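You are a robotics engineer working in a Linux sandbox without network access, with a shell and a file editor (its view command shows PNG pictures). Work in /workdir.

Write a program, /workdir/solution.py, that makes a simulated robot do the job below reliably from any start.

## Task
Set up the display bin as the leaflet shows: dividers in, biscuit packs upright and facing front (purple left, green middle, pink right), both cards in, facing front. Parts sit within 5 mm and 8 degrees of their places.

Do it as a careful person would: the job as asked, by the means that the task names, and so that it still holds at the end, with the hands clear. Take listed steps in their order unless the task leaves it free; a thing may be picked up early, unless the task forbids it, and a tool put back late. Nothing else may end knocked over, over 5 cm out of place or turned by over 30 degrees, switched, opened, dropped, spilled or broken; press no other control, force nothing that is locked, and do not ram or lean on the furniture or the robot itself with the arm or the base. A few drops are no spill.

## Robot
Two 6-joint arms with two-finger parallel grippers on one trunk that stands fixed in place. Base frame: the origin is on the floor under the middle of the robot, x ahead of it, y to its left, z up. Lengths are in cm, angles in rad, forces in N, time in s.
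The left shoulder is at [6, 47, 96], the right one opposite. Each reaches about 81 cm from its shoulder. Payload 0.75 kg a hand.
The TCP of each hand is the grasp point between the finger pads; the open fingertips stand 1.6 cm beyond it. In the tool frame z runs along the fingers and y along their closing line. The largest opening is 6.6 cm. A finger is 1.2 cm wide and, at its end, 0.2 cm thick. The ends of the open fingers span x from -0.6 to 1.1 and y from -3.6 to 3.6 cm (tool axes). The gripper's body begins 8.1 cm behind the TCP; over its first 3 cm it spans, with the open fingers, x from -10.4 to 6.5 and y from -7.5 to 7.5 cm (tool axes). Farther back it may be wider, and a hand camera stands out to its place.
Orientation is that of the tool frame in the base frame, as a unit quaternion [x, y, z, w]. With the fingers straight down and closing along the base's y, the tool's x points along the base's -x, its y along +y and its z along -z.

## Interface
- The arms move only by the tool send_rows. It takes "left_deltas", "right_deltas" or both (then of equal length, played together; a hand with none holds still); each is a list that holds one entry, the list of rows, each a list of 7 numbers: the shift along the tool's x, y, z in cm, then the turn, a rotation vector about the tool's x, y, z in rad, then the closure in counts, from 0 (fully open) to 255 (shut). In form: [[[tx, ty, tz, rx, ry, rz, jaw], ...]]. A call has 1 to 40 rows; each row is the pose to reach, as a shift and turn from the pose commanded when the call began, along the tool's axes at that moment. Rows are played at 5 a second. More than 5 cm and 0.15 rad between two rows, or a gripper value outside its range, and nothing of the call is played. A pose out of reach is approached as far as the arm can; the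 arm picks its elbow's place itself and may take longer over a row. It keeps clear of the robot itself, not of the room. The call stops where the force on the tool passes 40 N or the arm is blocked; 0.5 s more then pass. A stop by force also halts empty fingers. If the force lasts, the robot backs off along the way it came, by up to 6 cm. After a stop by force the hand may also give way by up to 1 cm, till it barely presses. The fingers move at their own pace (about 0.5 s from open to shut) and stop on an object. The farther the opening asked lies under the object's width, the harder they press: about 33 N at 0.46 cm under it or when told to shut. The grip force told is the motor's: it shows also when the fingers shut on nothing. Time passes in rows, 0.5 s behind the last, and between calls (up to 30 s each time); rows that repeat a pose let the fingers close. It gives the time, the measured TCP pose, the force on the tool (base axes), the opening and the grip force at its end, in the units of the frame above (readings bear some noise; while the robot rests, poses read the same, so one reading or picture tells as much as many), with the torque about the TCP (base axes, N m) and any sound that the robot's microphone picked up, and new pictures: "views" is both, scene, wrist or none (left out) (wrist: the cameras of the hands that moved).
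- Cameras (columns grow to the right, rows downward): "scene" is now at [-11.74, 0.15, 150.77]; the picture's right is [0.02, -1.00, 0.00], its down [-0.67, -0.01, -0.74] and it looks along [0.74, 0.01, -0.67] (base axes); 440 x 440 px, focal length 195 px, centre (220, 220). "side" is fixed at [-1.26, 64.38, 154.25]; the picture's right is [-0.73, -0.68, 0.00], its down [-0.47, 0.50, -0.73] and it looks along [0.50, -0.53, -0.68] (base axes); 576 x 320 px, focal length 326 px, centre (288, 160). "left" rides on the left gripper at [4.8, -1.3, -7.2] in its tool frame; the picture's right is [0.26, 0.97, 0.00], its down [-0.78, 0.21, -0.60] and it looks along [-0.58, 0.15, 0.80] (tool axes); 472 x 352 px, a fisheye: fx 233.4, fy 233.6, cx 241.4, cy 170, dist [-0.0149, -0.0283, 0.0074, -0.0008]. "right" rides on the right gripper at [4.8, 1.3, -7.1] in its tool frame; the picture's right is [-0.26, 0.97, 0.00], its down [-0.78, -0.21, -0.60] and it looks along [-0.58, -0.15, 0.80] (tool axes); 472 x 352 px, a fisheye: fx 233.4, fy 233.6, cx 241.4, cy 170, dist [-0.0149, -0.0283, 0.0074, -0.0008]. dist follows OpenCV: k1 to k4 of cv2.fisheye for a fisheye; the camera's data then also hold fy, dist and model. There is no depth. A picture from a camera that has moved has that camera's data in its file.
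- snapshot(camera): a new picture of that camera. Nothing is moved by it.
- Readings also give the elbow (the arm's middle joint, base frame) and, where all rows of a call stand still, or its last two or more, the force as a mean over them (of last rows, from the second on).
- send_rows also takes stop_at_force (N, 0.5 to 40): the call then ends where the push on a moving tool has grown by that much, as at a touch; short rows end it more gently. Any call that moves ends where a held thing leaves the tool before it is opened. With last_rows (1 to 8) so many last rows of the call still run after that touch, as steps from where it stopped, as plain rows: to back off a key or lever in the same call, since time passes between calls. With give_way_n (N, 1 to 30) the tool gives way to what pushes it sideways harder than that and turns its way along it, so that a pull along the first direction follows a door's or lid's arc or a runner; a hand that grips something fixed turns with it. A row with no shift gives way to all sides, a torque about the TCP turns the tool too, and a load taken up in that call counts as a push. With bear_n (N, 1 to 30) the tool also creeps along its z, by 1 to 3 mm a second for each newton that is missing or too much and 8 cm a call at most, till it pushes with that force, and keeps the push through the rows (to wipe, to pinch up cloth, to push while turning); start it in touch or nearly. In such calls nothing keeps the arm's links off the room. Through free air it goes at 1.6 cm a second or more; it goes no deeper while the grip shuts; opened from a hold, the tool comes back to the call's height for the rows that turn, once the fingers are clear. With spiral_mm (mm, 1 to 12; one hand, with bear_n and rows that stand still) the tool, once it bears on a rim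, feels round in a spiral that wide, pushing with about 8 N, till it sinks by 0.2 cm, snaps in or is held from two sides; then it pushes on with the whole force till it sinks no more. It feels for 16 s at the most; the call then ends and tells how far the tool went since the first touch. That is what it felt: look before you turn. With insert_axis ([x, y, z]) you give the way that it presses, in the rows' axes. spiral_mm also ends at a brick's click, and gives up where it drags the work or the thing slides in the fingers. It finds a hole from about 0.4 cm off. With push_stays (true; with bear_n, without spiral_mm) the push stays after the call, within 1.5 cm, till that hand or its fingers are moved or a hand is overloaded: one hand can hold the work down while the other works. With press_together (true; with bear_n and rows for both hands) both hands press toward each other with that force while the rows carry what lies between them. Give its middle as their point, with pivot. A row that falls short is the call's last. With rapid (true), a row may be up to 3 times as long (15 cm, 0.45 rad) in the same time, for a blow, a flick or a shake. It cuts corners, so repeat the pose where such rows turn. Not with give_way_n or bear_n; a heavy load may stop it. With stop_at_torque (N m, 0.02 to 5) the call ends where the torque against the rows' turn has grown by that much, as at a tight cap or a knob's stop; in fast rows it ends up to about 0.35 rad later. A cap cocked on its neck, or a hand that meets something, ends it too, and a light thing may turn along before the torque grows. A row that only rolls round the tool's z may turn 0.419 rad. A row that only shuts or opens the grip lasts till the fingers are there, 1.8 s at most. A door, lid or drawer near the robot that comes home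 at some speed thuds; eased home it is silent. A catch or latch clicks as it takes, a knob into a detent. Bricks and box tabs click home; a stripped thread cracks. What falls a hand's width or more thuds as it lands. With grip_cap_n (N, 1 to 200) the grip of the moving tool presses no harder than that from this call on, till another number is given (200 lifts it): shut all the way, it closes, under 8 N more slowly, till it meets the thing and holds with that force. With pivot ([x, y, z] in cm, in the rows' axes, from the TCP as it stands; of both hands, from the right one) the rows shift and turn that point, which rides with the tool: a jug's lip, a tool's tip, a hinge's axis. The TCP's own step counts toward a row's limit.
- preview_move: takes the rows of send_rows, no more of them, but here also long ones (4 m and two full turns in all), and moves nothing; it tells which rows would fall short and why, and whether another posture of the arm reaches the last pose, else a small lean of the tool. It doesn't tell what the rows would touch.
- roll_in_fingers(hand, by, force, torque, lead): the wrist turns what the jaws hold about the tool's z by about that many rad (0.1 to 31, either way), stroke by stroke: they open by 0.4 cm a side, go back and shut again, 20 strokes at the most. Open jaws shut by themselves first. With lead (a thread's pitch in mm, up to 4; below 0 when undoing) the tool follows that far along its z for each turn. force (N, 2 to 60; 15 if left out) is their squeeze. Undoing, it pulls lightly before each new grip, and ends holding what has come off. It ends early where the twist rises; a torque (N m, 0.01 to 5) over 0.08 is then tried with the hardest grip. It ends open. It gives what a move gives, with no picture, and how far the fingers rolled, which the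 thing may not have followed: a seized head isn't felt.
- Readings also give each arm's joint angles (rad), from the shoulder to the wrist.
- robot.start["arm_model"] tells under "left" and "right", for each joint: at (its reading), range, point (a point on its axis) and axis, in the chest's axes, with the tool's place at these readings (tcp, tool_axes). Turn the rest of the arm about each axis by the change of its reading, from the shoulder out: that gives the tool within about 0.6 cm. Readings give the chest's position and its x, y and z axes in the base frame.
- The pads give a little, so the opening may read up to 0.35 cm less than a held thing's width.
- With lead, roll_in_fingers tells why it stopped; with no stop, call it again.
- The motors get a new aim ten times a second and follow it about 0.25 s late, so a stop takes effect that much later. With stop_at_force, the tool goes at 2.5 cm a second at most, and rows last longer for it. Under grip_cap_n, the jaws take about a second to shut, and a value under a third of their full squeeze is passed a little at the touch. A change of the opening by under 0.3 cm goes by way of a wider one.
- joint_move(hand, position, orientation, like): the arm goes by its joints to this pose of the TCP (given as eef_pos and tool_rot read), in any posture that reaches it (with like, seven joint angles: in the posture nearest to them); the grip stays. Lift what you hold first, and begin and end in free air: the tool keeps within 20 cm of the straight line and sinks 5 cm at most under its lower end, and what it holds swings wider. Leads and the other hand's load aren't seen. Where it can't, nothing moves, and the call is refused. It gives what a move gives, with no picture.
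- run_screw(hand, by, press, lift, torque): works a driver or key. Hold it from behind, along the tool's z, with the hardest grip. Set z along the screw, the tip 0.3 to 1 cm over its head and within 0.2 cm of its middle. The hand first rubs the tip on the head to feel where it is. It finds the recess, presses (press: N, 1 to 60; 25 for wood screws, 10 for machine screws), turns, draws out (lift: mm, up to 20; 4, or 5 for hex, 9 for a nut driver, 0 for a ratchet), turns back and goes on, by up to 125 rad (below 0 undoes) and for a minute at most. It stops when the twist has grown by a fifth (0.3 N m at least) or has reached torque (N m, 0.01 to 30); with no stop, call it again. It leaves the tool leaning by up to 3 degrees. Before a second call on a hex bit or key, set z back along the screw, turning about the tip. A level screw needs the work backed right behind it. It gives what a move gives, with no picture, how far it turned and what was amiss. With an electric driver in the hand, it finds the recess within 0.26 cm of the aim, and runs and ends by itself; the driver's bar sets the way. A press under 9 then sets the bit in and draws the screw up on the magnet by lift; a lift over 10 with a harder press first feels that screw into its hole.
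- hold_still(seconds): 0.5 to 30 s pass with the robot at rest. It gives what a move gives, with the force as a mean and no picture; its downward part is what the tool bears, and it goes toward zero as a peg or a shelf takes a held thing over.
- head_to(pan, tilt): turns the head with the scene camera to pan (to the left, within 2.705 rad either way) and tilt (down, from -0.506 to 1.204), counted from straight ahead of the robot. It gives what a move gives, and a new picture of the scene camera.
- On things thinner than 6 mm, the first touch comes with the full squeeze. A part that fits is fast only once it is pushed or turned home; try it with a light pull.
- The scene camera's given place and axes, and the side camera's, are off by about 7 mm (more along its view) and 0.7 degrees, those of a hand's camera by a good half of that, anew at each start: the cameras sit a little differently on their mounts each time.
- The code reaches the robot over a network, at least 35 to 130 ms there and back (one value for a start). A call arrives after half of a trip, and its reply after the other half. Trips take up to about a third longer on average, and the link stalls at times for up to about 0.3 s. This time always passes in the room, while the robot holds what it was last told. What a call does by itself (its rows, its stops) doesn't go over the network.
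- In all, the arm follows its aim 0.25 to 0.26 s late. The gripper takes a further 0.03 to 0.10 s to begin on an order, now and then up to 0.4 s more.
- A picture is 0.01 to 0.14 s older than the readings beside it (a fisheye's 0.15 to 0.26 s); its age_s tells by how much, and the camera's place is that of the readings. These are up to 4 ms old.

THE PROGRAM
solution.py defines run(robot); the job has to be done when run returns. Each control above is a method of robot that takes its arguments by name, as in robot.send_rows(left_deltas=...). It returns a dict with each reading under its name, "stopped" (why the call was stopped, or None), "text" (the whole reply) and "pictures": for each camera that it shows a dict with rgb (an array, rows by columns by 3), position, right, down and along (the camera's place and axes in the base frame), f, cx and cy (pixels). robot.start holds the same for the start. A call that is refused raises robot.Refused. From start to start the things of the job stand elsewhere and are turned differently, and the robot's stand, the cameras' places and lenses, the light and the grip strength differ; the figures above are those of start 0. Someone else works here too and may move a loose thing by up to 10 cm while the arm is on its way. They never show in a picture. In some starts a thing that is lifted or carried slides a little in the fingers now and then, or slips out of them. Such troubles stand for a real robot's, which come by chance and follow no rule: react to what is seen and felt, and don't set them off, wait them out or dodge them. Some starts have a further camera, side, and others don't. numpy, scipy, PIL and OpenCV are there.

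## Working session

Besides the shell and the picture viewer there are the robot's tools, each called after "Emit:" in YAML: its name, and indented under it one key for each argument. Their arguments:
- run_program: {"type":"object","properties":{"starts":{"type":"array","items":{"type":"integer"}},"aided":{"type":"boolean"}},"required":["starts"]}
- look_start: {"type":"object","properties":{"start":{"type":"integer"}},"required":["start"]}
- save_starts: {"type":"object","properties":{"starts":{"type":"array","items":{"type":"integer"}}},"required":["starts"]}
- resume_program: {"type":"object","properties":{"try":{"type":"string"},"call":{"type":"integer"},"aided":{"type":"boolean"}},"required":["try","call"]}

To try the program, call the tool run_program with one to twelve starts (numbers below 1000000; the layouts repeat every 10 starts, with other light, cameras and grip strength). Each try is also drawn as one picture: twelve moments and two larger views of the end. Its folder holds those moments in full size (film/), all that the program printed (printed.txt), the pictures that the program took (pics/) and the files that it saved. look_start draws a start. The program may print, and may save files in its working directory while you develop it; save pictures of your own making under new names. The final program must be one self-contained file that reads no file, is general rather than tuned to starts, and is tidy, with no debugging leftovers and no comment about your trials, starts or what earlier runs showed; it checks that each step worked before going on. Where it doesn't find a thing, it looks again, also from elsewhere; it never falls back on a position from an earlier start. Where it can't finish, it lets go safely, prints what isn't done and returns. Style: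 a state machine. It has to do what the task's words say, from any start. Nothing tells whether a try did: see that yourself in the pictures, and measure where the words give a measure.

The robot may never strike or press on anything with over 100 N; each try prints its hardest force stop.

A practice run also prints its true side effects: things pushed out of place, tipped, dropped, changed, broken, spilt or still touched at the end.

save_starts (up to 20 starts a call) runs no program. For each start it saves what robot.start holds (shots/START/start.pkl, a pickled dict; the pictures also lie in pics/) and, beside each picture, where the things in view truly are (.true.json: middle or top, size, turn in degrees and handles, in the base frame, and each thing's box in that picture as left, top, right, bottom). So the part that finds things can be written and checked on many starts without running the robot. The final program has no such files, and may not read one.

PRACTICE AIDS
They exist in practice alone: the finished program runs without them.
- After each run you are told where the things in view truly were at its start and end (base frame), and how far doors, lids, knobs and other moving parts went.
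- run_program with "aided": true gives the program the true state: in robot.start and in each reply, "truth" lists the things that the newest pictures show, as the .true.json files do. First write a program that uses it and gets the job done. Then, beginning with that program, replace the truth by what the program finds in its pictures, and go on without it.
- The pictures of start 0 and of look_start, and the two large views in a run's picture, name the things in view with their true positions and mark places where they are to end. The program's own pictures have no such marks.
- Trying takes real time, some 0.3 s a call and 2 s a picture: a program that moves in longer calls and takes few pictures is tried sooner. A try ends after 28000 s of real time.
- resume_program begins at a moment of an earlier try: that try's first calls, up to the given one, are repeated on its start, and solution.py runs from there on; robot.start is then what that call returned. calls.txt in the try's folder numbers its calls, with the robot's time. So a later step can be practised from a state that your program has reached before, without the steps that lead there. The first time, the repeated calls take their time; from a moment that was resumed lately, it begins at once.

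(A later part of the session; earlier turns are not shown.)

```bash
cd /workdir; cat src/f_room.py
```

```text
# ---------------------------------------------------------------- the room

TABLE = 74.0
PLATFORM = Solids.box([-60, -80, 0], [17.5, 80, 83.5]) + Solids.box([-30, -12, 0], [-3, 12, 170])
# The middle of the far side of the table, which the hands keep out of until the leaflet has been found.
BACKDROP = Solids.box([67, -27, 0], [100, 27, 100])
# Joint angles of the left arm; the right arm takes their mirror image.
HOME = (-0.1, -0.25, 2.0, 0.0, 1.25, 0.0)
SURVEY = ((-0.02, 0.45, 1.33, -0.02, 0.66, -2.36), (-0.1, 0.61, 1.02, -0.35, 1.16, -1.65),
          (-0.23, 0.1, 1.94, -0.69, 0.73, -1.63), (-0.67, 0.58, 1.12, -0.54, 1.6, -0.6),
          (-0.36, 0.12, 1.77, -0.02, 1.72, 0.7), (-0.6, 0.33, 1.65, 0.47, 1.6, 1.39),
          (-0.25, 0.68, 0.94, 0.65, 1.33, 2.21), (-0.51, 0.22, 1.73, 0.6, 0.75, 2.25))
# The line of sight, in the tool frame, that runs through the free part of a hand's picture.
SIGHT = unit([-0.25, 0, 1])


def posture(arm, joints):
    return np.multiply(joints, [arm.sign, 1, 1, arm.sign, 1, arm.sign])


def effort(q, start):
    return float(np.linalg.norm((q - start) * [2, 2, 1.5, 0.7, 0.7, 0.5]))


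def solids_of(things, without=()):
    return sum((thing.solids for thing in things if thing and thing not in without), Solids())


class Room:
    """Where everything is, and how the arms get about and look at it."""

    def __init__(self, robot):
        self.robot = robot
        self.arms = self.left, self.right = [Arm(robot, side) for side in ("left", "right")]
        self.calibration = Calibration(self.arms, TABLE)
        self.bin = self.rack = self.leaflet = self.lead = None
        self.packs, self.stock, self.placed = [], {}, {}

    @property
    def table(self):
        return self.calibration.table

    @property
    def holder(self):
        return next((arm for arm in self.arms if arm.held), None)

    def missing(self, kind):
        """How many parts of a kind are not accounted for."""
        known = [*self.packs, *self.stock.values(), *self.placed.values(), self.left.held, self.right.held]
        return max(0, sum(place.kind == kind for place in PLACES) - sum(thing.kind == kind for thing in known if thing))

    def other(self, arm):
        return self.right if arm is self.left else self.left

    def nearer(self, pose):
        return self.left if pose[1, 3] > 0 else self.right

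    def clutter(self, without=()):
        """The robot's platform and everything that stands on the table."""
        things = [self.bin, self.rack, *self.packs, *self.stock.values(), *self.placed.values()]
        return PLATFORM + (self.leaflet.solids if self.leaflet else BACKDROP) + solids_of(things, without)

    def obstacles(self, arm):
        other = self.other(arm)
        return self.clutter() + Solids.box([0, -150, 0], [200, 150, self.table]) + other.body() + solids_of([other.held])

    def screens(self, arm, without=()):
        """What may stand between the arm's camera and what it looks at."""
        things = [self.rack, *self.stock.values(), *self.placed.values(), self.left.held, self.right.held]
        return self.other(arm).body() + solids_of(things, without)

    # ------------------------------------------------------------ getting about

    def route(self, arm, q):
        """A list of joint angles that leads to q well clear of everything, or None."""
        obstacles, home = self.obstacles(arm), posture(arm, HOME)
        ends = [(arm.skin(end), obstacles.clearance(arm.skin(end))) for end in (arm.goal, q)]

        def clear(point, margin):
            points = arm.skin(point)
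            near = min(room + 0.15 * max(0, np.linalg.norm(points - end, axis=1).max() - 5) for end, room in ends)
            return obstacles.clearance(points) > min(near - 0.3, margin)

        def lifted(end, by):
            return [end - [0, by, 0, 0, 0, 0]] if by else []

        ways = sorted(itertools.product((0, 1), (0, 0.15, 0.4), (0, 0.15, 0.4)), key=sum)
        for margin, (by_home, first, last) in itertools.product((2.2, 0.8), ways):
            stops = [arm.goal, *lifted(arm.goal, first), *[home] * by_home, *lifted(q, last), q]
            path = [point for a, b in zip(stops, stops[1:]) for point in arm.joint_path(b, a)]
            if all(clear(point, margin) for point in path):
                return path
        return None

    def travel(self, arm, q):
        if q is None:
            raise Trouble(f"the {arm.side} hand cannot reach its goal")
        if arm.lost:
            arm.sync()
        other = self.other(arm)
        path = self.route(arm, q) if other.body().clearance(arm.skin(q)) > 1.0 else None
        if path is None and not other.held:
            self.park(other)
            path = self.route(arm, q)
        if path is None:
            raise Trouble(f"the {arm.side} hand has no free way")
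        if not arm.follow(path):
            raise Trouble(f"the {arm.side} hand was stopped on its way")

    def go(self, arm, pose):
        self.travel(arm, arm.joints_for(pose, 0.04))

    def park(self, arm):
        home = posture(arm, HOME)
        if arm.lost:
            arm.sync()
        if effort(arm.goal, home) > 0.01:
            arm.follow(self.route(arm, home) or arm.joint_path(home))

    def viewpoints(self, arm, target, toward, distance, subjects):
        """Joint angles from which the camera looks at a target from about the given side, best first.

        Where subjects are given, as (thing, sigma), the viewpoints are ranked by how well they measure them.
        """
        eye, found = arm.mount[:3, 3], []
        sight = unit(SIGHT - [0, eye[1] / distance, 0])
        base = np.stack([unit(np.cross([0, 1, 0], sight)), unit(np.cross(sight, np.cross([0, 1, 0], sight))), sight])
        toward = unit(toward)
        across = unit(np.cross([0.01, 0, 1], toward))
        free = cv2.erode(arm.lens.free(arm.mount, WIDEST), np.ones((15, 15)))
        screens = [self.screens(arm, [thing]) for thing, _ in subjects]
        for a, b in grid(*[np.arange(-3, 4) * 0.22] * 2):
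            back = unit(toward + a * across + b * np.cross(toward, across))
            down, spot, open_edges = unit(back * back[2] - [0.01, 0, 1]), target + distance * back, []
            for (thing, sigma), solids in zip(subjects, screens):
                edges = thing.shape(carry(inv(thing.pose), spot))
                open_edges.append((thing.pose, sigma, edges[~solids.hide(carry(thing.pose, edges.points), spot)]))
            for roll in np.radians(np.arange(-180, 180, 20)):
                R = rot(back * roll) @ np.stack([down, np.cross(-back, down), -back], 1) @ base
                tool = frame(R, spot - R @ eye)
                if arm.reserve(tool) > 1.0:
                    cost = (1 if subjects else 4) * np.hypot(a, b) + 0.15 * effort(arm.solve(tool), arm.goal)
                    for pose, sigma, edges in open_edges:
                        uv = arm.lens.project(carry(inv(tool @ arm.mount) @ pose, edges.points))
                        cost -= sharpness(edges[sample(free, uv) > 0.99], carry(inv(pose), spot), sigma)
                    found.append((cost, tool))
        obstacles, hand = self.obstacles(arm), self.other(arm).body()
        for _, tool in sorted(found, key=lambda pair: pair[0]):
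            q = arm.joints_for(tool)
            if (q is not None and obstacles.clearance(arm.skin(q)) > 2.0
                    and (subjects or not hand.hide(target[None], carry(tool, eye))[0])):
                yield q

    def look(self, arm):
        reply = self.robot.hold_still(seconds=0.5)
        for each in self.arms:
            each.note(reply)
        return View(arm, self.robot.snapshot(camera=arm.side)["pictures"][arm.side])

    def aim_at(self, arm, target, toward, distance, subjects=()):
        """Moves the camera to see a target from about the given side."""
        arm.opening = WIDEST
        for scale in (1, 1.2, 0.8, 1.45):
            for q in itertools.islice(self.viewpoints(arm, np.asarray(target), toward, scale * distance, subjects), 8):
                if self.route(arm, q):
                    return self.travel(arm, q)
        raise Trouble(f"the {arm.side} camera finds no place to look from")

    def look_at(self, arm, target, toward, distance, subjects=()):
        self.aim_at(arm, target, toward, distance, subjects)
        return self.look(arm)

    def views_of(self, arm, target, sides, distance):
        """Pictures of a target, one after the other, from those of the given sides that the arm can get to."""
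        for x, y, z in sides:
            try:
                yield self.look_at(arm, target, (x, y * arm.sign, z), distance)
            except Trouble as trouble:
                print(trouble)

    def tour(self, arm):
        """Pictures that together cover the arm's half of the table."""
        arm.opening = WIDEST
        for joints in SURVEY:
            if self.route(arm, posture(arm, joints)):
                self.travel(arm, posture(arm, joints))
                yield self.look(arm)

    # ------------------------------------------------------------ reading pictures

    def observe(self, view):
        """Updates what lies on the table, and the calibration, from one picture. Returns what was seen."""
        view.refresh()
        sightings = self.sight_packs(view)
        seen = self.calibration.fuse(view, sightings) if sightings else []
        for pack in list(self.packs):
            if pack in seen:
                pack.credit = min(pack.credit + 1, 2)
            elif self.should_show(view, pack) or pack.credit == 0:
                pack.credit -= 1
                if pack.credit <= 0:
                    self.forget(pack)
        fit = self.sight_bin(view)
        if fit:
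            self.bin = self.bin or Thing("bin", fit.pose)
            seen += self.calibration.fuse(view, [(self.bin, fit)])
        self.follow_bin()
        return seen

    def forget(self, pack):
        self.calibration.release(pack)
        if pack in self.packs:
            self.packs.remove(pack)
            self.lead = pack.pose if pack.credit >= 0 else self.lead

    def should_show(self, view, thing):
        corners = carry(thing.pose, grid([-4.5, 0, 4.5], [-3.5, 0, 3.5], [0.5]))
        line = view.eye - thing.pose[:3, 3]
        screens = self.screens(view.arm) + solids_of([self.bin])
        return (np.linalg.norm(line) < 40 and unit(line)[2] > 0.6 and sample(view.free, view.pixels(corners)).min() > 0.99
                and not screens.hide(corners, view.eye).any())

    def sight_packs(self, view):
        cm, degrees = self.calibration.doubt(view)
        taken, held = solids_of([self.bin, self.rack]), solids_of([self.left.held, self.right.held])
        sightings = []
        for guess in [pack.pose for pack in self.packs] + spot_packs(view, self.table + 1.03):
            line = view.eye - guess[:3, 3]
            if (unit(line)[2] < 0.45 or taken.clearance(guess[None, :3, 3]) < 1.5
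                    or (taken + held).hide(guess[None, :3, 3], view.eye)[0]
                    or any(apart(guess, fit.pose)[0] < 4 for _, fit in sightings)):
                continue
            off = cm + np.linalg.norm(line) * np.radians(degrees) * 0.7
            sigma = spread([1 + off, 1 + off, off], [degrees + 1, degrees + 1, 8])
            fit = Fit(print_shape, [view], guess, sigma, (np.clip(150 / np.linalg.norm(line), 4, 9), 4, 3))
            flavour = fit.score > 0.65 and fit.count > 15 and flavour_at(view, fit.pose)
            if not flavour:
                continue
            fit = Fit(SHAPES[flavour], [view], fit.pose, sigma, (3, 2.5))
            if fit.score < 0.72 or fit.count < 35:
                continue
            near = [pack for pack in self.packs if pack.kind == flavour and apart(pack.pose, fit.pose)[0] < 5]
            if not near:
                near = [Thing(flavour, fit.pose)]
                self.packs += near
            if all(near[0] is not thing for thing, _ in sightings):
                sightings.append((near[0], fit))
        return sightings

    def sight_bin(self, view):
        """Fits the bin's own edges. An empty bin that has been moved is sought; others have to be where they are thought."""
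        guesses = [self.bin.pose] if self.bin else spot_bin(view, self.table)[:1]
        if not guesses or np.linalg.norm(guesses[0][:3, 3] - view.eye) > 40:
            return None
        cm, degrees = self.calibration.doubt(view)
        sigma = spread([1.0, 1.0, cm + 0.2], [degrees + 0.2, degrees + 0.2, 4])
        known = self.placed or self.bin in self.calibration.marks
        starts = [(0, 0, 0)] if known else grid([-3.2, -1.6, 0, 1.6, 3.2], [-1.2, 0, 1.2], [-3, 3])
        screens, reaches = [self.screens(view.arm)], (6, 4, 3, 2.5) if self.placed else (10, 7, 5, 3, 2.5)
        fit = max((Fit(bin_shape, [view], guesses[0] @ flat(x, y, 0, angle), sigma, reaches, screens)
                   for x, y, angle in starts), key=lambda fit: fit.hits)
        least = 40 if self.placed else 60 if known else 110
        return fit if fit.score > 0.6 and fit.hits > least else None

    def sight_display(self, view, cm):
        """Fits the bin together with what stands in it, up to so many cm from where it is thought. Returns its pose or None."""
        members = [(place.kind, place.seat) for place in self.placed]
        screens = self.screens(view.arm, self.placed.values())
        starts = [self.bin.pose]
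        if cm and members:
            starts += list(seek(group_shape(members), [view], self.bin.pose, slides(cm, 0.8, 3 * cm), 0.4, screens))
        shape, sigma = group_shape([("bin", np.eye(4)), *members]), spread([1.5, 1.5, 0.15], [0.4, 0.4, 6])
        fit = max((Fit(shape, [view], start, sigma, (9, 6, 5, 4), [screens]) for start in starts), key=lambda fit: fit.hits)
        print("  display %.2f/%d" % (fit.score, fit.count), (to_six(inv(self.bin.pose) @ fit.pose) * [10, 10, 10, 57, 57, 57]).round(1))
        return flat(*fit.pose[:2, 3], self.table, heading(fit.pose)) if fit.score > 0.5 and fit.hits > 40 else None

    def move_bin(self, pose):
        self.calibration.release(self.bin)
        self.bin.pose = pose
        self.follow_bin()

    def move_rack(self, pose):
        self.rack.pose = pose
        for index, plate in self.stock.items():
            plate.pose = pose @ groove(index)

    def follow_bin(self):
        for place, thing in self.placed.items():
            thing.pose = self.bin.pose @ place.seat

    def sight_rack(self, views, cm):
        """Fits the rack, and then each plate that is still in it, to pictures. Returns whether it showed."""
        left = list(self.stock if self.rack else range(len(STOCK)))
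        shape = group_shape([("rack", np.eye(4))] + [(STOCK[index], groove(index)) for index in left])
        guesses = [self.rack.pose] if self.rack else [guess for view in views for guess in spot_rack(view, self.table)]
        sigma = spread([2, 2, 0.2], [0.7, 0.7, 10])
        fits = [Fit(shape, views, start, sigma, (10, 7, 5, 4, 4))
                for guess in guesses[:2] for start in seek(shape, views, guess, slides(cm, 1.0, 24), 0.8)]
        fit = max(fits, key=lambda fit: fit.hits, default=None)
        if fit is None or fit.score < 0.37 or fit.hits < 30:
            return False
        self.rack = self.rack or Thing("rack", fit.pose)
        self.rack.pose = flat(*fit.pose[:2, 3], self.table, heading(fit.pose))
        self.stock = {index: Thing(STOCK[index], self.rack.pose @ groove(index)) for index in left}
        for plate in self.stock.values():
            fit = self.refit(plate, views, spread([0.7, 0.07, 0.15], [3, 1, 0.5]), (10, 7, 4, 3))
            plate.pose = fit.pose if fit.score > 0.4 else plate.pose
        return True

    def sight_leaflet(self, views):
        """Seeks the leaflet behind the bin."""
        start = seek(SHAPES["leaflet"], views, flat(self.bin.pose[0, 3] + 20, self.bin.pose[1, 3], self.table, 0), slides(7, 1.0, 0), 0.8)
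        fit = Fit(SHAPES["leaflet"], views, start[0], spread([2, 2, 0.2], [0.3, 0.3, 4]), (10, 7, 5, 4))
        print("  leaflet %.2f/%d" % (fit.score, fit.count), fit.pose[:3, 3], heading(fit.pose))
        if fit.score > 0.4:
            self.leaflet = Thing("leaflet", flat(*fit.pose[:2, 3], self.table, heading(fit.pose)))

    def refit(self, thing, views, sigma, reaches, start=None):
        ribs = RIBS.at(self.bin.pose) if self.bin else Solids()
        screens = [self.screens(view.arm, [thing]) + ribs for view in views]
        return Fit(thing.shape, views, thing.pose if start is None else start, sigma, reaches, screens)
```

```bash
cd /workdir; cat src/g_work.py
```

```text
# ---------------------------------------------------------------- grips and pushes

TIP = np.array([0.3, 0, 1.62])
FINE_FINGERS = fingers(0.0, finger_skin(0.1))
PACK_SQUEEZE, PLATE_SQUEEZE = 8.0, 25.0
PLATE_OPENING = 2.0
# How a part that is pinched by its faces may have slid in the fingers.
IN_PLANE = spread([0.8, 0.8, 0.12], [0.7, 0.7, 8])
# The pose of a pack as it passes from one hand to the other.
MEETING = shift(29, 0, 90) @ turn("y", 30) @ UPRIGHT
# Where the middle of the bin is within reach of both arms.
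WORKING_X = 42.7


def side_grip(sign, tilt, offset):
    """The tool in the frame of a lying pack that it grips by the top and bottom edges, at its left or right end."""
    depth = (0.75 - 0.45 * abs(np.sin(np.radians(tilt)))) / np.cos(np.radians(tilt))
    return turn("z", 90 - 90 * sign) @ shift(-offset) @ turn("y", 180 - tilt) @ shift(-TIP[0], 0, depth - TIP[2])


def top_grip(sign, tilt, along, height):
    """The tool in the frame of an upright part that it pinches from above, leaning to the part's left or right."""
    c, s = np.cos(np.radians(tilt)), np.sin(np.radians(tilt))
    x, z = np.array([-sign * c, -s, 0]), np.array([sign * s, -c, 0])
    return frame(np.stack([x, np.cross(z, x), z], 1), [-sign * along, height, 0]) @ shift(*-TIP)


def passing_grips(arm):
    """Grips on a lying pack that leave its top edge free for the other hand."""
    return [side_grip(arm.sign, tilt, 2.0) for tilt in (20, 12, 28)]


def taking_grip(arm):
    return top_grip(arm.sign, 33, 0.3, 1.0)


SHIFTING_GRIPS = [side_grip(sign, tilt, offset) for tilt, offset in ((10, 0.5), (0, 0), (20, 1.5), (30, 2), (40, 2.3))
                  for sign in (1, -1)]


def plate_grips(kind):
    length, height, _ = PLATES[kind][0]
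    return [top_grip(sign, tilt, along, height - 1.8) for tilt in (15, 22, 29, 35)
            for along in (0, 0.2 * length, 0.4 * length) for sign in (1, -1)]


def leeway(arm, pose, opening, clutter):
    """How many cm there are to spare, in reach and in room, when the hand comes down to a pose."""
    return min(arm.reserve(pose), arm.reserve(raised(pose, 7)), clutter.clearance(carry(pose, HAND_SKIN)) - 0.5,
               2 * clutter.clearance(carry(pose, fingers(opening))) + 0.4)


def handiest(arm, pose, grips, clutter):
    """The most that any of the grips on a lying pack leaves to spare, and that grip; earlier ones are preferred."""
    spare = [min(leeway(arm, pose @ grip, WIDEST, clutter), 1.0) - 0.02 * i for i, grip in enumerate(grips)]
    return max(spare), grips[np.argmax(spare)]


def box_faces(half, top, corner):
    """The upright faces of a box: the middle of the top edge, the way inward and the half length to push on."""
    return [(np.array([-x * half[0], -y * half[1], top]), np.array([x, y, 0]), abs(y * half[0] + x * half[1]) - corner)
            for x, y in ((1, 0), (-1, 0), (0, 1), (0, -1))]


def pusher(arm, point, inward, depth):
    """The pose at which the shut fingers reach below a point on a top edge and touch there, or None."""
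    x, y, _ = point - arm.shoulder
    for tilt in range(12, 56):
        lean = turn("z", np.degrees(np.arctan2(y, x))) @ turn("y", 180 - tilt)
        tips = carry(lean, FINE_FINGERS)
        top = tips[:, 2].min() + min(depth, 1.7 * np.tan(np.radians(78 - tilt)))
        low = tips[tips[:, 2] < top]
        lead = low[low @ inward > (low @ inward).max() - 0.05].mean(0)
        pose = shift(*(point - [lead[0], lead[1], top])) @ lean
        if arm.reserve(pose) > 0:
            return pose
    return None


def strokes(pose, faces, radius):
    """The pushes on a thing's faces, each as the point pushed, the way inward and the poses that the thing passes.

    The thing turns by the push's lever over the square of the radius at which it rests on the table.
    """
    for (middle, inward, half), part, angle in itertools.product(faces, np.linspace(-1, 1, 7), (-20, 0, 20)):
        point, way = middle + part * half * np.cross([0, 0, 1], inward), carry(turn("z", angle), inward)
        lever = np.cross(point, way)[2]
        cm = 0.7 * radius / np.hypot(radius, lever)
        half_turn = turn("z", np.degrees(lever / radius ** 2) * cm / 2)
        poses = list(itertools.accumulate([half_turn @ shift(*way * cm) @ half_turn] * 10, np.matmul, initial=pose))
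        for count in (2, 4, 5, 6, 8, 10):
            yield point, inward, poses[:count + 1]


def plan_push(arm, pose, faces, radius, depth, cost, clutter):
    """The hand's path for the push that lowers the cost of a thing's pose most, and the poses of the thing."""
    options = [(cost(poses[-1]) + 0.03 * len(poses), point, inward, poses) for point, inward, poses in strokes(pose, faces, radius)]
    now = cost(pose)
    for after, point, inward, poses in sorted(options, key=lambda option: option[0]):
        if after > now - 0.1:
            break
        path = []
        for at in [pose @ shift(*-0.5 * inward), *poses]:
            hand = pusher(arm, carry(at, point), at[:3, :3] @ inward, depth)
            if hand is None or clutter.clearance(carry(hand, np.r_[HAND_SKIN, fingers(0)])) < 0:
                break
            path.append(hand)
        else:
            return path, poses
    return None, None


# ---------------------------------------------------------------- the hands' work


class Work:
    """What the hands do. Every step is checked, and raises Trouble where it did not work."""

    def __init__(self, room):
        self.room = room

    def hold(self, arm, thing):
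        thing.grasp, arm.held = inv(arm.pose) @ thing.pose, thing

    def fits(self, arm, width):
        return abs(arm.width - width) < (0.5 if width > 1 else 0.2)

    def close(self, arm, width, force):
        arm.grip(0, force)
        if not self.fits(arm, width):
            raise Trouble(f"the {arm.side} fingers shut to {arm.width:.2f} cm, not to {width:.2f}")

    def check_hold(self, arm):
        if not self.fits(arm, arm.held.width):
            raise Trouble(f"the {arm.side} hand has lost its hold, the fingers stand at {arm.width:.2f} cm")

    def get_clear(self, arm):
        """Lets go of anything that is not meant to be held, and draws the hand back into free air."""
        room = self.room
        arm.note(room.robot.hold_still(seconds=0.5))
        if arm.held and not self.fits(arm, arm.held.width):
            room.lead, arm.held = arm.held.pose, None
        if not arm.held and arm.opening < arm.width - 0.1:
            arm.grip(min(arm.width + 0.8, WIDEST))
        obstacles = room.obstacles(arm)
        if obstacles.clearance(arm.skin(arm.q)) < 1.0:
            arm.goal = arm.q
            ways = [arm.over(arm.pose, 8), arm.pose @ shift(z=-5)]
            if not arm.held and (room.other(arm).body() + solids_of([room.other(arm).held])).clearance(arm.skin(arm.q)) < 2.0:
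                ways.reverse()
            arm.line(next((way for way in ways if arm.joints_for(way, 0.04) is not None), arm.pose), 1.0)

    def lower(self, arm, pose, step=0.8):
        arm.line(pose, step)
        if arm.pose[2, 3] > pose[2, 3] + 0.25:
            arm.settle(pose, 0.25, tries=2)
        if arm.pose[2, 3] > pose[2, 3] + 0.45:
            raise Trouble(f"the {arm.side} hand met something on its way down")

    def measure_grasp(self, arm, views, sigma):
        """Finds how the held thing lies in the hand."""
        thing = arm.held
        self.check_hold(arm)
        reaches = (14, 9, 6, 4, 3) if thing.kind in FLAVOURS else (14, 9, 6, 5)
        fit = self.room.refit(thing, views, sigma, reaches)
        if fit.score < 0.75:
            starts = seek(thing.shape, views, thing.pose, slides(2.0, 0.4, 30), 0.25, self.room.screens(views[0].arm, [thing]))
            others = [self.room.refit(thing, views, sigma, reaches[1:], start) for start in starts]
            fit = max([fit, *others], key=lambda each: each.hits * (1.2 if each is fit else 1))
        print("  grasp %.2f/%d" % (fit.score, fit.count), (to_six(inv(thing.pose) @ fit.pose) * [10, 10, 10, 57, 57, 57]).round(1), arm.width)
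        if fit.score < 0.55 or fit.hits < 12:
            raise Trouble(f"the {thing.kind} part does not show in the {arm.side} hand")
        thing.pose = fit.pose
        self.hold(arm, thing)

    # ------------------------------------------------------------ packs

    def pick_pack(self, arm, pack, grip):
        room = self.room
        arm.opening = WIDEST
        planned = pack.pose
        room.go(arm, raised(pack.pose @ grip, 6))
        if pack not in room.observe(room.look(arm)):
            room.forget(pack)
            raise Trouble("a pack is not where it was")
        if apart(planned, pack.pose)[0] > 1.0 or apart(planned, pack.pose)[1] > 10:
            raise Trouble("a pack has moved")
        goal = pack.pose @ grip
        room.calibration.release(pack)
        arm.line(raised(goal, 2.4))
        arm.settle(raised(goal, 2.4), 0.15)
        self.lower(arm, goal)
        self.close(arm, 2 * PACK[1], PACK_SQUEEZE)
        room.forget(pack)
        self.hold(arm, pack)
        arm.line(raised(goal, 6))
        self.check_hold(arm)

    def free_spot(self, arm, picker, keep_clear):
        """A pose on the table for the pack that an arm holds, at which the picker can take it for a hand-over."""
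        room, pack = self.room, arm.held
        clutter, options = room.clutter(), []
        own = np.arange(2, 50, 2) if picker is arm else np.arange(-22, 23, 2)
        for x, y, degrees in grid(np.arange(25, 58, 2), own * arm.sign, np.arange(-180, 180, 30)):
            spot = flat(x, y, room.table + pack.rest, degrees)
            if arm.reserve(spot @ inv(pack.grasp)) > 1.5 and picker.reserve(spot @ passing_grips(picker)[0]) > 1.5:
                rim = carry(spot, grid([-3.8, 0, 3.8], [-4, -2, 0, 2, 4], [0]))
                room_left = min(clutter.clearance(rim), keep_clear.clearance(rim) + 1.5)
                if room_left > 0.8:
                    options.append((0.03 * apart(spot, pack.pose)[0] - min(room_left, 2.5), spot))
        for _, spot in sorted(options, key=lambda option: option[0]):
            if min(leeway(arm, spot @ inv(pack.grasp), WIDEST, clutter), handiest(picker, spot, passing_grips(picker), clutter)[0]) > 0.4:
                return spot
        return None

    def put_down(self, arm, spot):
        room, pack = self.room, arm.held
        room.go(arm, raised(spot @ inv(pack.grasp), 5))
        self.check_hold(arm)
        goal = spot @ inv(pack.grasp)
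        arm.line(raised(goal, 0.15), 0.8)
        arm.grip(WIDEST)
        arm.held, pack.pose, pack.credit = None, spot, 1
        room.packs.append(pack)
        arm.line(raised(goal, 6))
        room.observe(room.look(arm))

    def hand_over(self, giver, taker):
        room, pack = self.room, giver.held
        room.go(giver, MEETING @ inv(pack.grasp))
        self.check_hold(giver)
        self.measure_grasp(giver, [room.look(giver)], spread(0.5, 5))
        goal = pack.pose @ taking_grip(taker)
        taker.opening = 3.8
        room.go(taker, goal @ shift(z=-6))
        taker.line(goal, 1.0)
        self.close(taker, 2 * PACK[2], PACK_SQUEEZE)
        self.hold(taker, pack)
        giver.held = None
        giver.grip(WIDEST)
        giver.line(giver.pose @ shift(z=-5))
        self.measure_grasp(taker, [room.look(giver)], spread(0.5, 5))

    def push(self, arm, path):
        """Comes down beside a thing with shut fingers, pushes it along the path and rises again."""
        arm.opening = 0.0
        self.room.go(arm, arm.over(path[0], 5))
        arm.line(raised(path[0], 2))
        self.lower(arm, path[0], 0.6)
        joints = [arm.joints_for(pose, 0.06) for pose in path[1:]]
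        if any(q is None for q in joints) or not arm.follow(joints):
            raise Trouble("the push was cut short")
        arm.line(arm.over(path[-2], 5))

    # ------------------------------------------------------------ plates

    def pick_plate(self, arm, index, grip):
        room = self.room
        plate = room.stock[index]
        goal = plate.pose @ grip
        arm.opening = PLATE_OPENING
        room.go(arm, arm.over(goal, 7))
        fit = Fit(group_shape([("rack", np.eye(4))] + [(each.kind, inv(room.rack.pose) @ each.pose) for each in room.stock.values()]),
                  [room.look(arm)], room.rack.pose, spread([0.5, 0.5, 0.1], [0.5, 0.5, 3]), (10, 7, 5, 4))
        print("  rack %.2f/%d" % (fit.score, fit.count), (to_six(inv(room.rack.pose) @ fit.pose) * [10, 10, 10, 57, 57, 57]).round(1))
        arm.line(raised(goal, 2.6))
        arm.settle(raised(goal, 2.6), 0.15)
        self.lower(arm, goal)
        self.close(arm, 0.25, PLATE_SQUEEZE)
        del room.stock[index]
        plate.pose = arm.pose @ inv(grip)
        self.hold(arm, plate)
        arm.line(raised(goal, 2.2), 0.5)
        arm.line(arm.over(goal, 9))
        self.check_hold(arm)

    # ------------------------------------------------------------ the bin

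    def goal(self, arm, place, cm):
        """The pose of the hand at which what it holds is this far over its place."""
        return raised(self.room.bin.pose @ place.seat @ inv(arm.held.grasp), cm)

    def watch(self, arm):
        """Measures the bin and the held thing with both cameras."""
        room = self.room
        views = [room.look(each) for each in (room.other(arm), arm)]
        if not sum(room.bin in room.observe(view) for view in views):
            pose = room.sight_display(views[0], 0)
            if pose is None or apart(pose, room.bin.pose)[0] > 0.5:
                raise Trouble("the bin is not where it was")
        self.measure_grasp(arm, views[:1], IN_PLANE)

    def line_up(self, arm, place, cm):
        """Brings the lower edge of the held thing to rest exactly over its place."""
        length, height, _ = BOXES[place.kind][1]
        for _ in range(5):
            foot = carry(arm.held.grasp, [[-length, -height, 0], [length, -height, 0]])
            arm.line(self.goal(arm, place, cm), 0.8)
            arm.settle(self.goal(arm, place, cm), 0.1, foot)
            self.watch(arm)
            off = carry(inv(raised(self.room.bin.pose @ place.seat, cm)) @ arm.held.pose, [[-length, -height, 0], [length, -height, 0]])
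            print("  off", (off - [[-length, -height, 0], [length, -height, 0]]).ravel() * 10)
            if (np.abs(off - [[-length, -height, 0], [length, -height, 0]]) < [0.18, 0.3, 0.15]).all():
                return
        raise Trouble(f"the {place.name} does not come to rest over its place")

    def insert(self, arm, place):
        """Sets the held thing into its place, while the other hand's camera watches."""
        room, thing, watcher = self.room, arm.held, self.room.other(arm)
        seat = room.bin.pose @ place.seat
        room.go(arm, self.goal(arm, place, place.approach))
        arm.line(self.goal(arm, place, place.gates[0]))
        self.check_hold(arm)
        subjects = [(thing, IN_PLANE), (Thing(thing.kind, seat), IN_PLANE / 3), (room.bin, spread(0.05, 0.2))]
        room.aim_at(watcher, raised(seat, place.gates[0] / 2)[:3, 3], unit(seat[:3, 2] * np.sign(seat[:3, 2] @ [-1, watcher.sign, 0])) + [-0.3, 0.3 * watcher.sign, 0.9], 22, subjects)
        for gate in place.gates:
            self.line_up(arm, place, gate)
        self.lower(arm, self.goal(arm, place, place.gates[-1] - 1.6), 0.5)
        self.lower(arm, self.goal(arm, place, 0.3 if thing.kind in FLAVOURS else 0), 0.6)
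        self.watch(arm)
        print("  down", (to_six(inv(room.bin.pose @ place.seat) @ thing.pose) * [10, 10, 10, 57, 57, 57]).round(1))
        arm.grip(arm.width + 0.6)
        arm.held, room.placed[place] = None, thing
        room.follow_bin()
        arm.line(raised(arm.pose, 6), 1.0)
        view = room.look(watcher)
        room.observe(view)
        fit = room.refit(thing, [view], spread(0.3, 4), (8, 5, 3))
        print("placed", place.name, "%.2f/%d" % (fit.score, fit.count), (to_six(inv(thing.pose) @ fit.pose) * [10, 10, 10, 57, 57, 57]).round(1))

    def look_at_bin(self, arm):
        room = self.room
        target = carry(room.bin.pose, [-3, 3 * arm.sign, 2])
        for view in room.views_of(arm, target, ((-0.6, 0.4, 1), (-0.2, 0.8, 1), (-1, 0.6, 0.8)), 22):
            pose = room.sight_display(view, 2) if room.placed else None
            if pose is not None:
                room.move_bin(pose)
            if room.bin in room.observe(view) or pose is not None:
                return
        raise Trouble("the bin does not show")

    def pull_bin(self, goal):
        """Draws the empty bin nearer by one of its ribs."""
        room = self.room
        arm = room.nearer(room.bin.pose)
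        grip = shift(-1.5 * PITCH) @ UPRIGHT @ top_grip(arm.sign, 30, 0, 1.6)
        arm.opening = PLATE_OPENING
        room.go(arm, raised(room.bin.pose @ grip, 7))
        if room.bin not in room.observe(room.look(arm)):
            raise Trouble("the bin is not where it was")
        arm.line(raised(room.bin.pose @ grip, 2.5))
        self.lower(arm, room.bin.pose @ grip)
        self.close(arm, 1.1, 20)
        arm.haul(goal @ grip)
        room.move_bin(shift(*(arm.pose - room.bin.pose @ grip)[:2, 3]) @ room.bin.pose)
        arm.line(arm.pose)
        arm.grip(PLATE_OPENING)
        arm.line(raised(arm.pose, 7))
        self.look_at_bin(arm)

    def push_bin(self, home):
        """Pushes the bin back with the tips of the open fingers at the foot of its front."""
        room = self.room
        arm = room.nearer(home)
        watcher = room.other(arm)
        touch = shift(-10.7, 0, 0.8) @ turn("y", 180 - 30) @ shift(0.15, 0, -TIP[2])
        self.look_at_bin(watcher)
        arm.opening = WIDEST
        room.go(arm, raised(room.bin.pose @ shift(-1.5) @ touch, 6))
        self.lower(arm, room.bin.pose @ shift(-1.0) @ touch)
        arm.line(room.bin.pose @ touch, 0.4)
        for short in (2.0, 0.6, 0.0, 0.0):
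            if (inv(room.bin.pose) @ home)[0, 3] > short + 0.15:
                move = home @ shift(-short) @ inv(room.bin.pose)
                arm.haul(move @ arm.pose)
                room.move_bin(move @ room.bin.pose)
                self.look_at_bin(watcher)
        arm.line(shift(-2) @ arm.pose)
        arm.line(raised(arm.pose, 7))

    def look_at_rack(self):
        room = self.room
        arm = room.nearer(room.rack.pose)
        for toward, distance, cm in (((-1, -0.2, 0.9), 24, 5), ((-0.7, 0.3, 1), 32, 12), ((-0.7, -0.3, 1), 32, 12)):
            view = room.look_at(arm, carry(room.rack.pose, [0, 0, 3]), toward, distance)
            room.observe(view)
            if room.sight_rack([view], cm):
                return
        raise Trouble("the rack does not show")
```

```bash
cd /workdir; cat src/h_job.py; cat devtail.py build.py
```

```text
# ---------------------------------------------------------------- the job

# How many rounds, and how many troubles, one task may take before it is left undone.
MOST_ROUNDS, MOST_TROUBLES = 40, 8


def lane(pose, low, high, margin):
    """An upright box around the given corners of a thing's frame."""
    return Solids.box([low[0] - margin, low[1] - margin, -200], [high[0] + margin, high[1] + margin, 200]).at(pose)


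class Job:
    """The state machine. Each state is a method that returns the name of the next state."""

    def __init__(self, robot):
        self.room = Room(robot)
        self.work = Work(self.room)
        self.state, self.undone = "choose", []
        self.rounds, self.troubles = Counter(), Counter()
        self.calibrated, self.written_off = False, 0
        self.bin_home = self.rack_home = self.pack = self.picker = None

    def step(self):
        try:
            self.state = getattr(self, self.state)()
        except (Trouble, self.room.robot.Refused) as trouble:
            print(f"{self.task}, {self.state}: {trouble}")
            self.troubles[self.task] += 1
            self.state = "choose" if self.state == "recover" else "recover"

    @property
    def place(self):
        """The next place to be filled."""
        return next((place for place in PLACES if place not in self.room.placed and place.name not in self.undone), None)

    @property
    def task(self):
        tasks = ["finding the bin and the rack"] * (not (self.room.bin and self.room.rack))
        tasks += [place.name for place in PLACES if place not in self.room.placed]
        tasks += ["putting the bin back"] * (self.bin_home is not None) + ["putting the rack back"] * (self.rack_home is not None)
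        return next((task for task in tasks if task not in self.undone), "parking")

    @property
    def bin_goal(self):
        """The pose of the bin while it is filled; the farther it is off the middle, the nearer it has to be."""
        pose = self.room.bin.pose
        return pose if self.room.placed else flat(WORKING_X - 0.35 * abs(pose[1, 3]), pose[1, 3], self.room.table, heading(pose))

    def lanes(self):
        """Where no pack is to be left lying."""
        room = self.room
        solids = lane(self.bin_goal, [-20, -13.3], [30, 13.3], 3.5)
        if room.stock or self.rack_home is not None:
            solids = solids + lane(shift(y=room.rack.pose[1, 3]), [50, -9], [90, 9], 3)
        return solids

    def in_the_way(self, solids):
        packs = [pack for pack in self.room.packs if solids.clearance(carry(pack.pose, pack.skin)) < 0]
        return min(packs, key=lambda pack: pack.pose[0, 3], default=None)

    def reach(self, arm, place, grip):
        """By how many cm the arm reaches a place, and the way down to it, with this grip on the part."""
        return min(arm.reserve(raised(self.bin_goal @ place.seat @ grip, cm)) for cm in (0, place.approach))

    def pickers(self):
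        """The arms that may pick the next pack, because the other one reaches its place."""
        reaches = [self.reach(arm, self.place, taking_grip(arm)) for arm in self.room.arms]
        return [self.room.other(arm) for arm, cm in zip(self.room.arms, reaches) if cm >= min(0.3, max(reaches))]

    def plate_choices(self, arm, index):
        """The grips on a plate in the rack that also serve at its place in the bin."""
        kind = STOCK[index]
        place = self.place if kind == self.place.kind else [place for place in PLACES if place.kind == kind][STOCK[:index].count(kind)]
        grips = plate_grips(kind)
        reaches = [self.reach(arm, place, grip) for grip in grips]
        return [grip for grip, cm in zip(grips, reaches) if cm > min(0.7, max(reaches) - 0.3)]

    def rack_cost(self, arm):
        """Gives, for a pose of the rack, by how much its plates are out of reach."""
        choices = {index: self.plate_choices(arm, index) for index in self.room.stock}
        return lambda pose: max(1.0 - min(1.0, max(arm.reserve(pose @ groove(index) @ grip) for grip in grips))
                                for index, grips in choices.items())

    # ------------------------------------------------------------ states

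    def choose(self):
        room, place, task = self.room, self.place, self.task
        self.rounds[task] += 1
        if self.rounds[task] > MOST_ROUNDS or self.troubles[task] > MOST_TROUBLES:
            return "give_up"
        if not room.bin or not room.rack:
            return "finish" if self.undone else "survey" if self.calibrated else "calibrate"
        if room.holder:
            return "insert" if room.holder.held.width <= 2 * PACK[2] else "hand_over"
        if sum(map(room.missing, FLAVOURS)) > self.written_off:
            return "search"
        if place is None:
            return {"putting the bin back": "return_bin", "putting the rack back": "return_rack", "parking": "finish"}[task]
        if room.bin.pose[0, 3] > self.bin_goal[0, 3] + 0.8:
            self.pack, self.picker = self.in_the_way(lane(self.bin_goal, [-10.7, -13.3], [0, 13.3], 2.0)), None
            return "shift_pack" if self.pack else "pull_bin"
        return "take_pack" if place.kind in FLAVOURS else "take_plate"

    def calibrate(self):
        room = self.room
        for arm in room.arms:
            room.park(arm)
        for arm in room.arms:
            views = []
            room.travel(arm, posture(arm, SURVEY[self.troubles[self.task] % len(SURVEY)]))
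            for opening in (1.2, 3.0, 4.8, WIDEST):
                arm.grip(opening)
                views.append(room.look(arm))
            if not calibrate_mount(arm, views):
                raise Trouble(f"the {arm.side} camera does not show the fingers")
        self.calibrated = True
        return "survey"

    def survey(self):
        room, views = self.room, []
        for arm in room.arms:
            for view in room.tour(arm):
                room.observe(view)
                views.append(view)
            for x, y, side in ((-3, 3, (-0.7, 0.2, 1)), (0, 6, (0.1, 0.8, 1)), (0, 0, (-0.4, 0.4, 1))) if room.bin else ():
                for view in room.views_of(arm, carry(room.bin.pose, [x, y * arm.sign, 2]), [side], 22):
                    room.observe(view)
            room.park(arm)
        for view in views:
            view.refresh()
        if not room.bin:
            raise Trouble("the bin is not to be seen")
        room.sight_leaflet(views)
        if not room.sight_rack([view for view in views if spot_rack(view, room.table)][:3], 5):
            raise Trouble("the rack is not to be seen")
        return "choose"

    def search(self):
        """Looks for missing packs, first around the last lead and then over the whole table."""
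        room = self.room

        def views():
            first = room.left if room.lead is None else room.nearer(room.lead)
            if room.lead is not None:
                yield from room.views_of(first, [*room.lead[:2, 3], room.table], ((-0.6, 0.4, 1), (-0.6, -0.3, 1)), 28)
            for arm in (first, room.other(first)):
                yield from room.tour(arm)
                room.park(arm)

        for view in views():
            room.observe(view)
            if sum(map(room.missing, FLAVOURS)) <= self.written_off:
                break
        self.written_off = sum(map(room.missing, FLAVOURS))
        return "choose"

    def pull_bin(self):
        if self.bin_home is None:
            self.bin_home = self.room.bin.pose
        self.work.pull_bin(self.bin_goal)
        return "choose"

    def take_plate(self):
        room = self.room
        arm = room.nearer(room.rack.pose)
        self.work.look_at_rack()
        if self.rack_cost(arm)(room.rack.pose) > 0.6:
            return "pull_rack"
        index = min((index for index, plate in room.stock.items() if plate.kind == self.place.kind), default=None)
        if index is None:
            raise Trouble(f"the rack holds no {self.place.kind}")
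        plate = room.stock[index]
        grip = max(self.plate_choices(arm, index), key=lambda grip: min(arm.reserve(plate.pose @ grip), 0.3))
        self.work.pick_plate(arm, index, grip)
        return "insert"

    def pull_rack(self):
        """Draws the rack nearer by the top edge of a plate in it."""
        room = self.room
        arm, start, reach = room.nearer(room.rack.pose), room.rack.pose, self.rack_cost(room.nearer(room.rack.pose))
        if self.rack_home is None:
            self.rack_home = start
        plate = max(room.stock.values(), key=lambda plate: plate.kind == "divider")
        length, height, thickness = PLATES[plate.kind][0]
        back = (carry(inv(start) @ plate.pose, [0, height, -thickness]), np.array([-1, 0, 0]), 0.6 * length)
        fixed = room.clutter([room.rack, *room.stock.values(), *room.packs])

        def cost(pose):
            rim = carry(pose, grid([-6, -2, 2, 6], [-9, 9], [1]))
            return (reach(pose) + 0.04 * abs(wrap(heading(pose) - heading(self.rack_home)))
                    + 0.15 * abs(pose[1, 3] - self.rack_home[1, 3]) + max(0, 1.5 - fixed.clearance(rim)))

        path, poses = plan_push(arm, start, [back], 8.0, 1.8, cost, fixed)
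        if not path:
            raise Trouble("no pull brings the rack nearer")
        swept = [lane(pose, [-6.1, -6], [6.1, 6], 1.5) + lane(pose, [-2, -9], [5, 9], 1) for pose in poses[2:]]
        self.pack, self.picker = self.in_the_way(sum(swept, Solids())), None
        if self.pack:
            return "shift_pack"
        self.work.push(arm, path)
        room.move_rack(poses[-2])
        return "choose"

    def take_pack(self):
        """Picks the handiest pack of the next flavour, or has it moved to where it can be picked."""
        room, options = self.room, []
        for pack in room.packs:
            if pack.kind == self.place.kind:
                picker = max(self.pickers(), key=lambda arm: arm is room.nearer(pack.pose))
                spare, grip = handiest(picker, pack.pose, passing_grips(picker), room.clutter([pack]))
                across = spare < 0 and picker is not room.nearer(pack.pose)
                options.append(((pack.setbacks // 2 + across, -spare), pack, picker, spare, grip))
        if not options:
            self.written_off = 0
            raise Trouble(f"no {self.place.kind} pack is to be seen")
        _, self.pack, self.picker, spare, grip = min(options, key=lambda option: option[0])
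        if spare < 0:
            return "shift_pack"
        self.work.pick_pack(self.picker, self.pack, grip)
        return "hand_over"

    def shift_pack(self):
        """Picks a pack in any way, to lay it down elsewhere."""
        room, pack = self.room, self.pack
        arm = room.nearer(pack.pose)
        spare, grip = handiest(arm, pack.pose, SHIFTING_GRIPS, room.clutter([pack]))
        if spare < -0.1:
            return "push_pack"
        self.work.pick_pack(arm, pack, grip)
        return "put_down"

    def put_down(self):
        arm = self.room.holder
        spot = self.work.free_spot(arm, self.picker, Solids()) if self.picker is self.room.other(arm) else None
        for keep_clear in (self.lanes(), lane(self.bin_goal, [-10.7, -13.3], [30, 13.3], 2.0)):
            spot = self.work.free_spot(arm, arm, keep_clear) if spot is None else spot
        if spot is None:
            raise Trouble("there is no free spot on the table")
        self.work.put_down(arm, spot)
        return "choose"

    def push_pack(self):
        """Pushes a pack that no grip fits into a better pose, or clears its neighbour away."""
        room, pack = self.room, self.pack
        arm, clutter = room.nearer(pack.pose), room.clutter([pack])
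        grips, rim = passing_grips(arm)[:1] + SHIFTING_GRIPS[-4:], pack.skin

        def cost(pose):
            outward = np.linalg.norm(pose[:2, 3] - arm.shoulder[:2]) - 72, abs(pose[1, 3] - room.bin.pose[1, 3]) - 49
            return (-handiest(arm, pose, grips, clutter)[0] + 2 * max(0, -clutter.clearance(carry(pose, rim)))
                    + 2 * max(0, *outward))

        path, poses = plan_push(arm, pack.pose, box_faces(PACK, PACK[2], 1.0), 3.0, 1.4, cost, clutter)
        if path:
            room.calibration.release(pack)
            self.work.push(arm, path)
            print("push from", pack.pose[:2, 3], "%.0f" % heading(pack.pose), "expect", poses[-1][:2, 3], "%.0f" % heading(poses[-1]))
            pack.pose, pack.credit = poses[-1], 1
            room.observe(room.look_at(arm, pack.pose[:3, 3], (-0.7, 0.1 * arm.sign, 1), 20))
            print("   found", [(p.pose[:2, 3], round(heading(p.pose))) for p in room.packs if p.kind == pack.kind and apart(p.pose, pack.pose)[0] < 8])
            return "choose"
        near = [other for other in room.packs if other is not pack and apart(other.pose, pack.pose)[0] < 14
                and handiest(room.nearer(other.pose), other.pose, SHIFTING_GRIPS, room.clutter([other]))[0] >= -0.1]
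        if not near:
            raise Trouble("a pack lies where it cannot be got at")
        self.pack, self.picker = min(near, key=lambda other: apart(other.pose, pack.pose)[0]), None
        return "shift_pack"

    def hand_over(self):
        giver = self.room.holder
        cm, degrees = apart(inv(giver.held.grasp), passing_grips(giver)[0])
        if not self.place or giver.held.kind != self.place.kind or giver not in self.pickers() or cm > 1.5 or degrees > 25:
            return "put_down"
        self.work.hand_over(giver, self.room.other(giver))
        return "insert"

    def insert(self):
        arm = self.room.holder
        self.work.insert(arm, self.place)
        self.room.park(arm)
        return "choose"

    def return_bin(self):
        self.pack, self.picker = self.in_the_way(lane(self.bin_home, [-25, -13.3], [10.8, 13.3], 1.0)), None
        if self.pack:
            return "shift_pack"
        self.work.push_bin(self.bin_home)
        self.bin_home = None
        return "choose"

    def return_rack(self):
        room, home = self.room, self.rack_home
        self.work.look_at_rack()

        def cost(pose):
            return apart(pose, home)[0] + 0.15 * apart(pose, home)[1]

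        if cost(room.rack.pose) < 2.0:
            self.rack_home = None
            return "choose"
        arm = room.nearer(room.rack.pose)
        path, poses = plan_push(arm, room.rack.pose, box_faces(RACK, RACK[2], 1.2), 8.0, 1.0, cost, room.clutter([room.rack]))
        if not path:
            raise Trouble("no push brings the rack home")
        self.work.push(arm, path)
        room.move_rack(poses[-2])
        return "choose"

    def recover(self):
        if self.pack:
            self.pack.setbacks += 1
        for arm in sorted(self.room.arms, key=lambda arm: arm.held is not None):
            self.work.get_clear(arm)
        return "choose"

    def give_up(self):
        """Leaves the present task undone."""
        self.undone.append(self.task)
        return None if self.undone[-1] == "parking" else "choose"

    def finish(self):
        for arm in self.room.arms:
            self.room.park(arm)
        return None


def run(robot):
    job = Job(robot)
    while job.state:
        job.step()
    print("Not done: " + ", ".join(job.undone) if job.undone else "The display bin is set up.")


# ================================================================ development wrapper
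import io, os, pickle, sys, time, traceback, types
np.set_printoptions(precision=2, suppress=True, linewidth=190)
LOG = {"calls": [], "views": [], "fits": [], "notes": [], "base": 0, "parent": None}


_print, TRACE = print, open("trace.txt", "w")


def print(*a, **k):
    _print(*a, file=TRACE, flush=True)
    text = " ".join(map(str, a))
    if not text.startswith(("==", "  ", "placed")) or (VERBOSE and not text.startswith("==")): _print(*a)


class Recorder:
    def __init__(self, robot):
        self._r, self.start, self.Refused, self.count, self.time = robot, robot.start, robot.Refused, 0, 0

    def __getattr__(self, name):
        def call(**kw):
            self.count += 1
            try:
                reply = getattr(self._r, name)(**kw)
            except self.Refused as e:
                print("REFUSED", self.count, name, e)
                raise
            self.last = reply
            self.time = reply.get("time", self.time)
            LOG["calls"].append((self.count, name, kw, {k: v for k, v in reply.items() if k != "pictures"}))
            extra = [l for l in reply.get("text", "").split("\n") if any(w in l for w in ("sound", "reach", "heard", "thud", "click"))]
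            if reply.get("stopped") or extra:
                print("  [call %d]" % self.count, reply.get("stopped"), extra)
            return reply
        return call


class _P(pickle.Pickler):
    def persistent_id(self, o):
        if isinstance(o, Recorder): return "robot"
        if isinstance(o, type) and globals().get(o.__name__) is o and o.__module__ == Job.__module__: return o.__name__
        if isinstance(o, View): return "none"
        if isinstance(o, Place): return PLACES.index(o)


def _load(path, robot):
    class U(pickle.Unpickler):
        def persistent_load(self, p): return robot if p == "robot" else None if p == "none" else PLACES[p] if isinstance(p, int) else globals()[p]
    count, job = U(open(path, "rb")).load()
    keep, globals()["Room"] = Room, lambda r: job.room
    for k, v in vars(Job(robot)).items(): vars(job).setdefault(k, v)
    globals()["Room"] = keep
    job.troubles, job.rounds, job.calibrated = Counter(), Counter(), True
    return count, job


def snap(job):
    os.makedirs("snaps", exist_ok=True)
    R = job.room.robot
    with open("snaps/%04d_%s.pkl" % (R.count, job.state), "wb") as f: _P(f).dump((R.count, job))


_vi, _fi = View.__init__, Fit.__init__


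def _view(self, arm, picture):
    _vi(self, arm, picture)
    self.number = arm.robot.count if isinstance(arm.robot, Recorder) else -1
    LOG["views"].append(dict(n=self.number, side=arm.side, q=arm.q, width=arm.width, mount=arm.mount, error=arm.error, pose=self.pose,
                             sum=int(np.asarray(picture["rgb"], np.int64).sum()), pic={k: v for k, v in picture.items() if k != "rgb"}))


def _fit(self, shape, views, guess, sigma, reaches=(8, 5, 3, 2.5), screens=(), own=False):
    _fi(self, shape, views, guess, sigma, reaches, screens, own)
    name = next((k for k, v in SHAPES.items() if v is shape), "group")
    for v, sc in itertools.zip_longest(views, screens):
        if not own:
            uv = v.pixels(carry(self.pose, self.sight(shape, v, 2, sc, own)[0])).astype(np.float16) if self.score > 0.3 else None
            LOG["fits"].append(dict(n=getattr(v, "number", -1), kind=name, guess=guess, pose=self.pose, camera=v.pose, score=self.score,
                                    count=self.count, hits=self.hits, sigma=self.sigma, uv=uv))


_send = Arm.send


def _logged(self, aims, **options):
    before = self.q
    done = _send(self, aims, **options)
    LOG["notes"].append((self.robot.count, self.side, sys._getframe(1).f_code.co_name, before, self.goal, self.way, self.q, self.solve(self.aim), self.held and self.held.kind))
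    return done


def report(job):
    room = job.room
    print("  table %.2f" % room.table, "offsets", [np.degrees(a.error[:6] * ERROR_SIZES[:6]).round(1) for a in room.arms])
    for t in (room.bin, room.rack):
        if t: print("  ", t.kind, t.pose[:2, 3], "%.1f" % heading(t.pose))
    print("  ", len(room.packs), "packs:", "; ".join("%s %.1f %.1f %.0f c%d" % (p.kind[:2], *p.pose[:2, 3], heading(p.pose), p.credit) for p in room.packs))


def run(robot):
    View.__init__, Fit.__init__, Arm.send = _view, _fit, _logged
    R = Recorder(robot)
    t0 = time.time()
    job = None
    try:
        if RESUME:
            R.count, job = _load(RESUME, R)
            LOG["base"], LOG["parent"] = R.count, RESUME
        else:
            LOG["start"] = {k: v for k, v in robot.start.items() if k != "pictures"}
            job = Job(R)
        if "experiment" in globals():
            experiment(job)
        else:
            while job.state and not (STOP and eval(STOP)) and R.count - LOG["base"] < LIMIT:
                snap(job)
                print("==", R.count, job.state, "t=%.0f" % R.time)
                job.step()
    except Exception:
        print("".join(traceback.format_exc().splitlines(True)[-7:]))
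    if job:
        snap(job)
        report(job)
    print("calls", R.count, "pictures", len(LOG["views"]), "robot time", R.time, "real %.0f" % (time.time() - t0), "cpu %.0f" % time.process_time())
    pickle.dump(LOG, open("log.pkl", "wb"))
"""build.py [final] [resume=RUN:CALL] [exp=FILE] [stop=EXPR] [quiet]"""
import sys, glob
from devtools import source
opt=dict((a.split('=',1)+[1])[:2] for a in sys.argv[1:]); s=source()
if 'final' not in opt:
    res=None
    if 'resume' in opt:
        r,c=opt['resume'].split(':'); res=sorted(glob.glob(f'/workdir/runs/{r}*/snaps/{int(c):04d}_*.pkl'))[-1]; print(res)
    s+=f'\nRESUME={res!r}\nSTOP={opt.get("stop")!r}\nVERBOSE={"quiet" not in opt}\nLIMIT={opt.get("limit",400)}\n'+open('/workdir/devtail.py').read()
    if 'exp' in opt: s+='\n'+open(opt['exp']).read()
compile(s,'solution.py','exec'); open('/workdir/solution.py','w').write(s); print(len(s.split('\n')),'lines')
```

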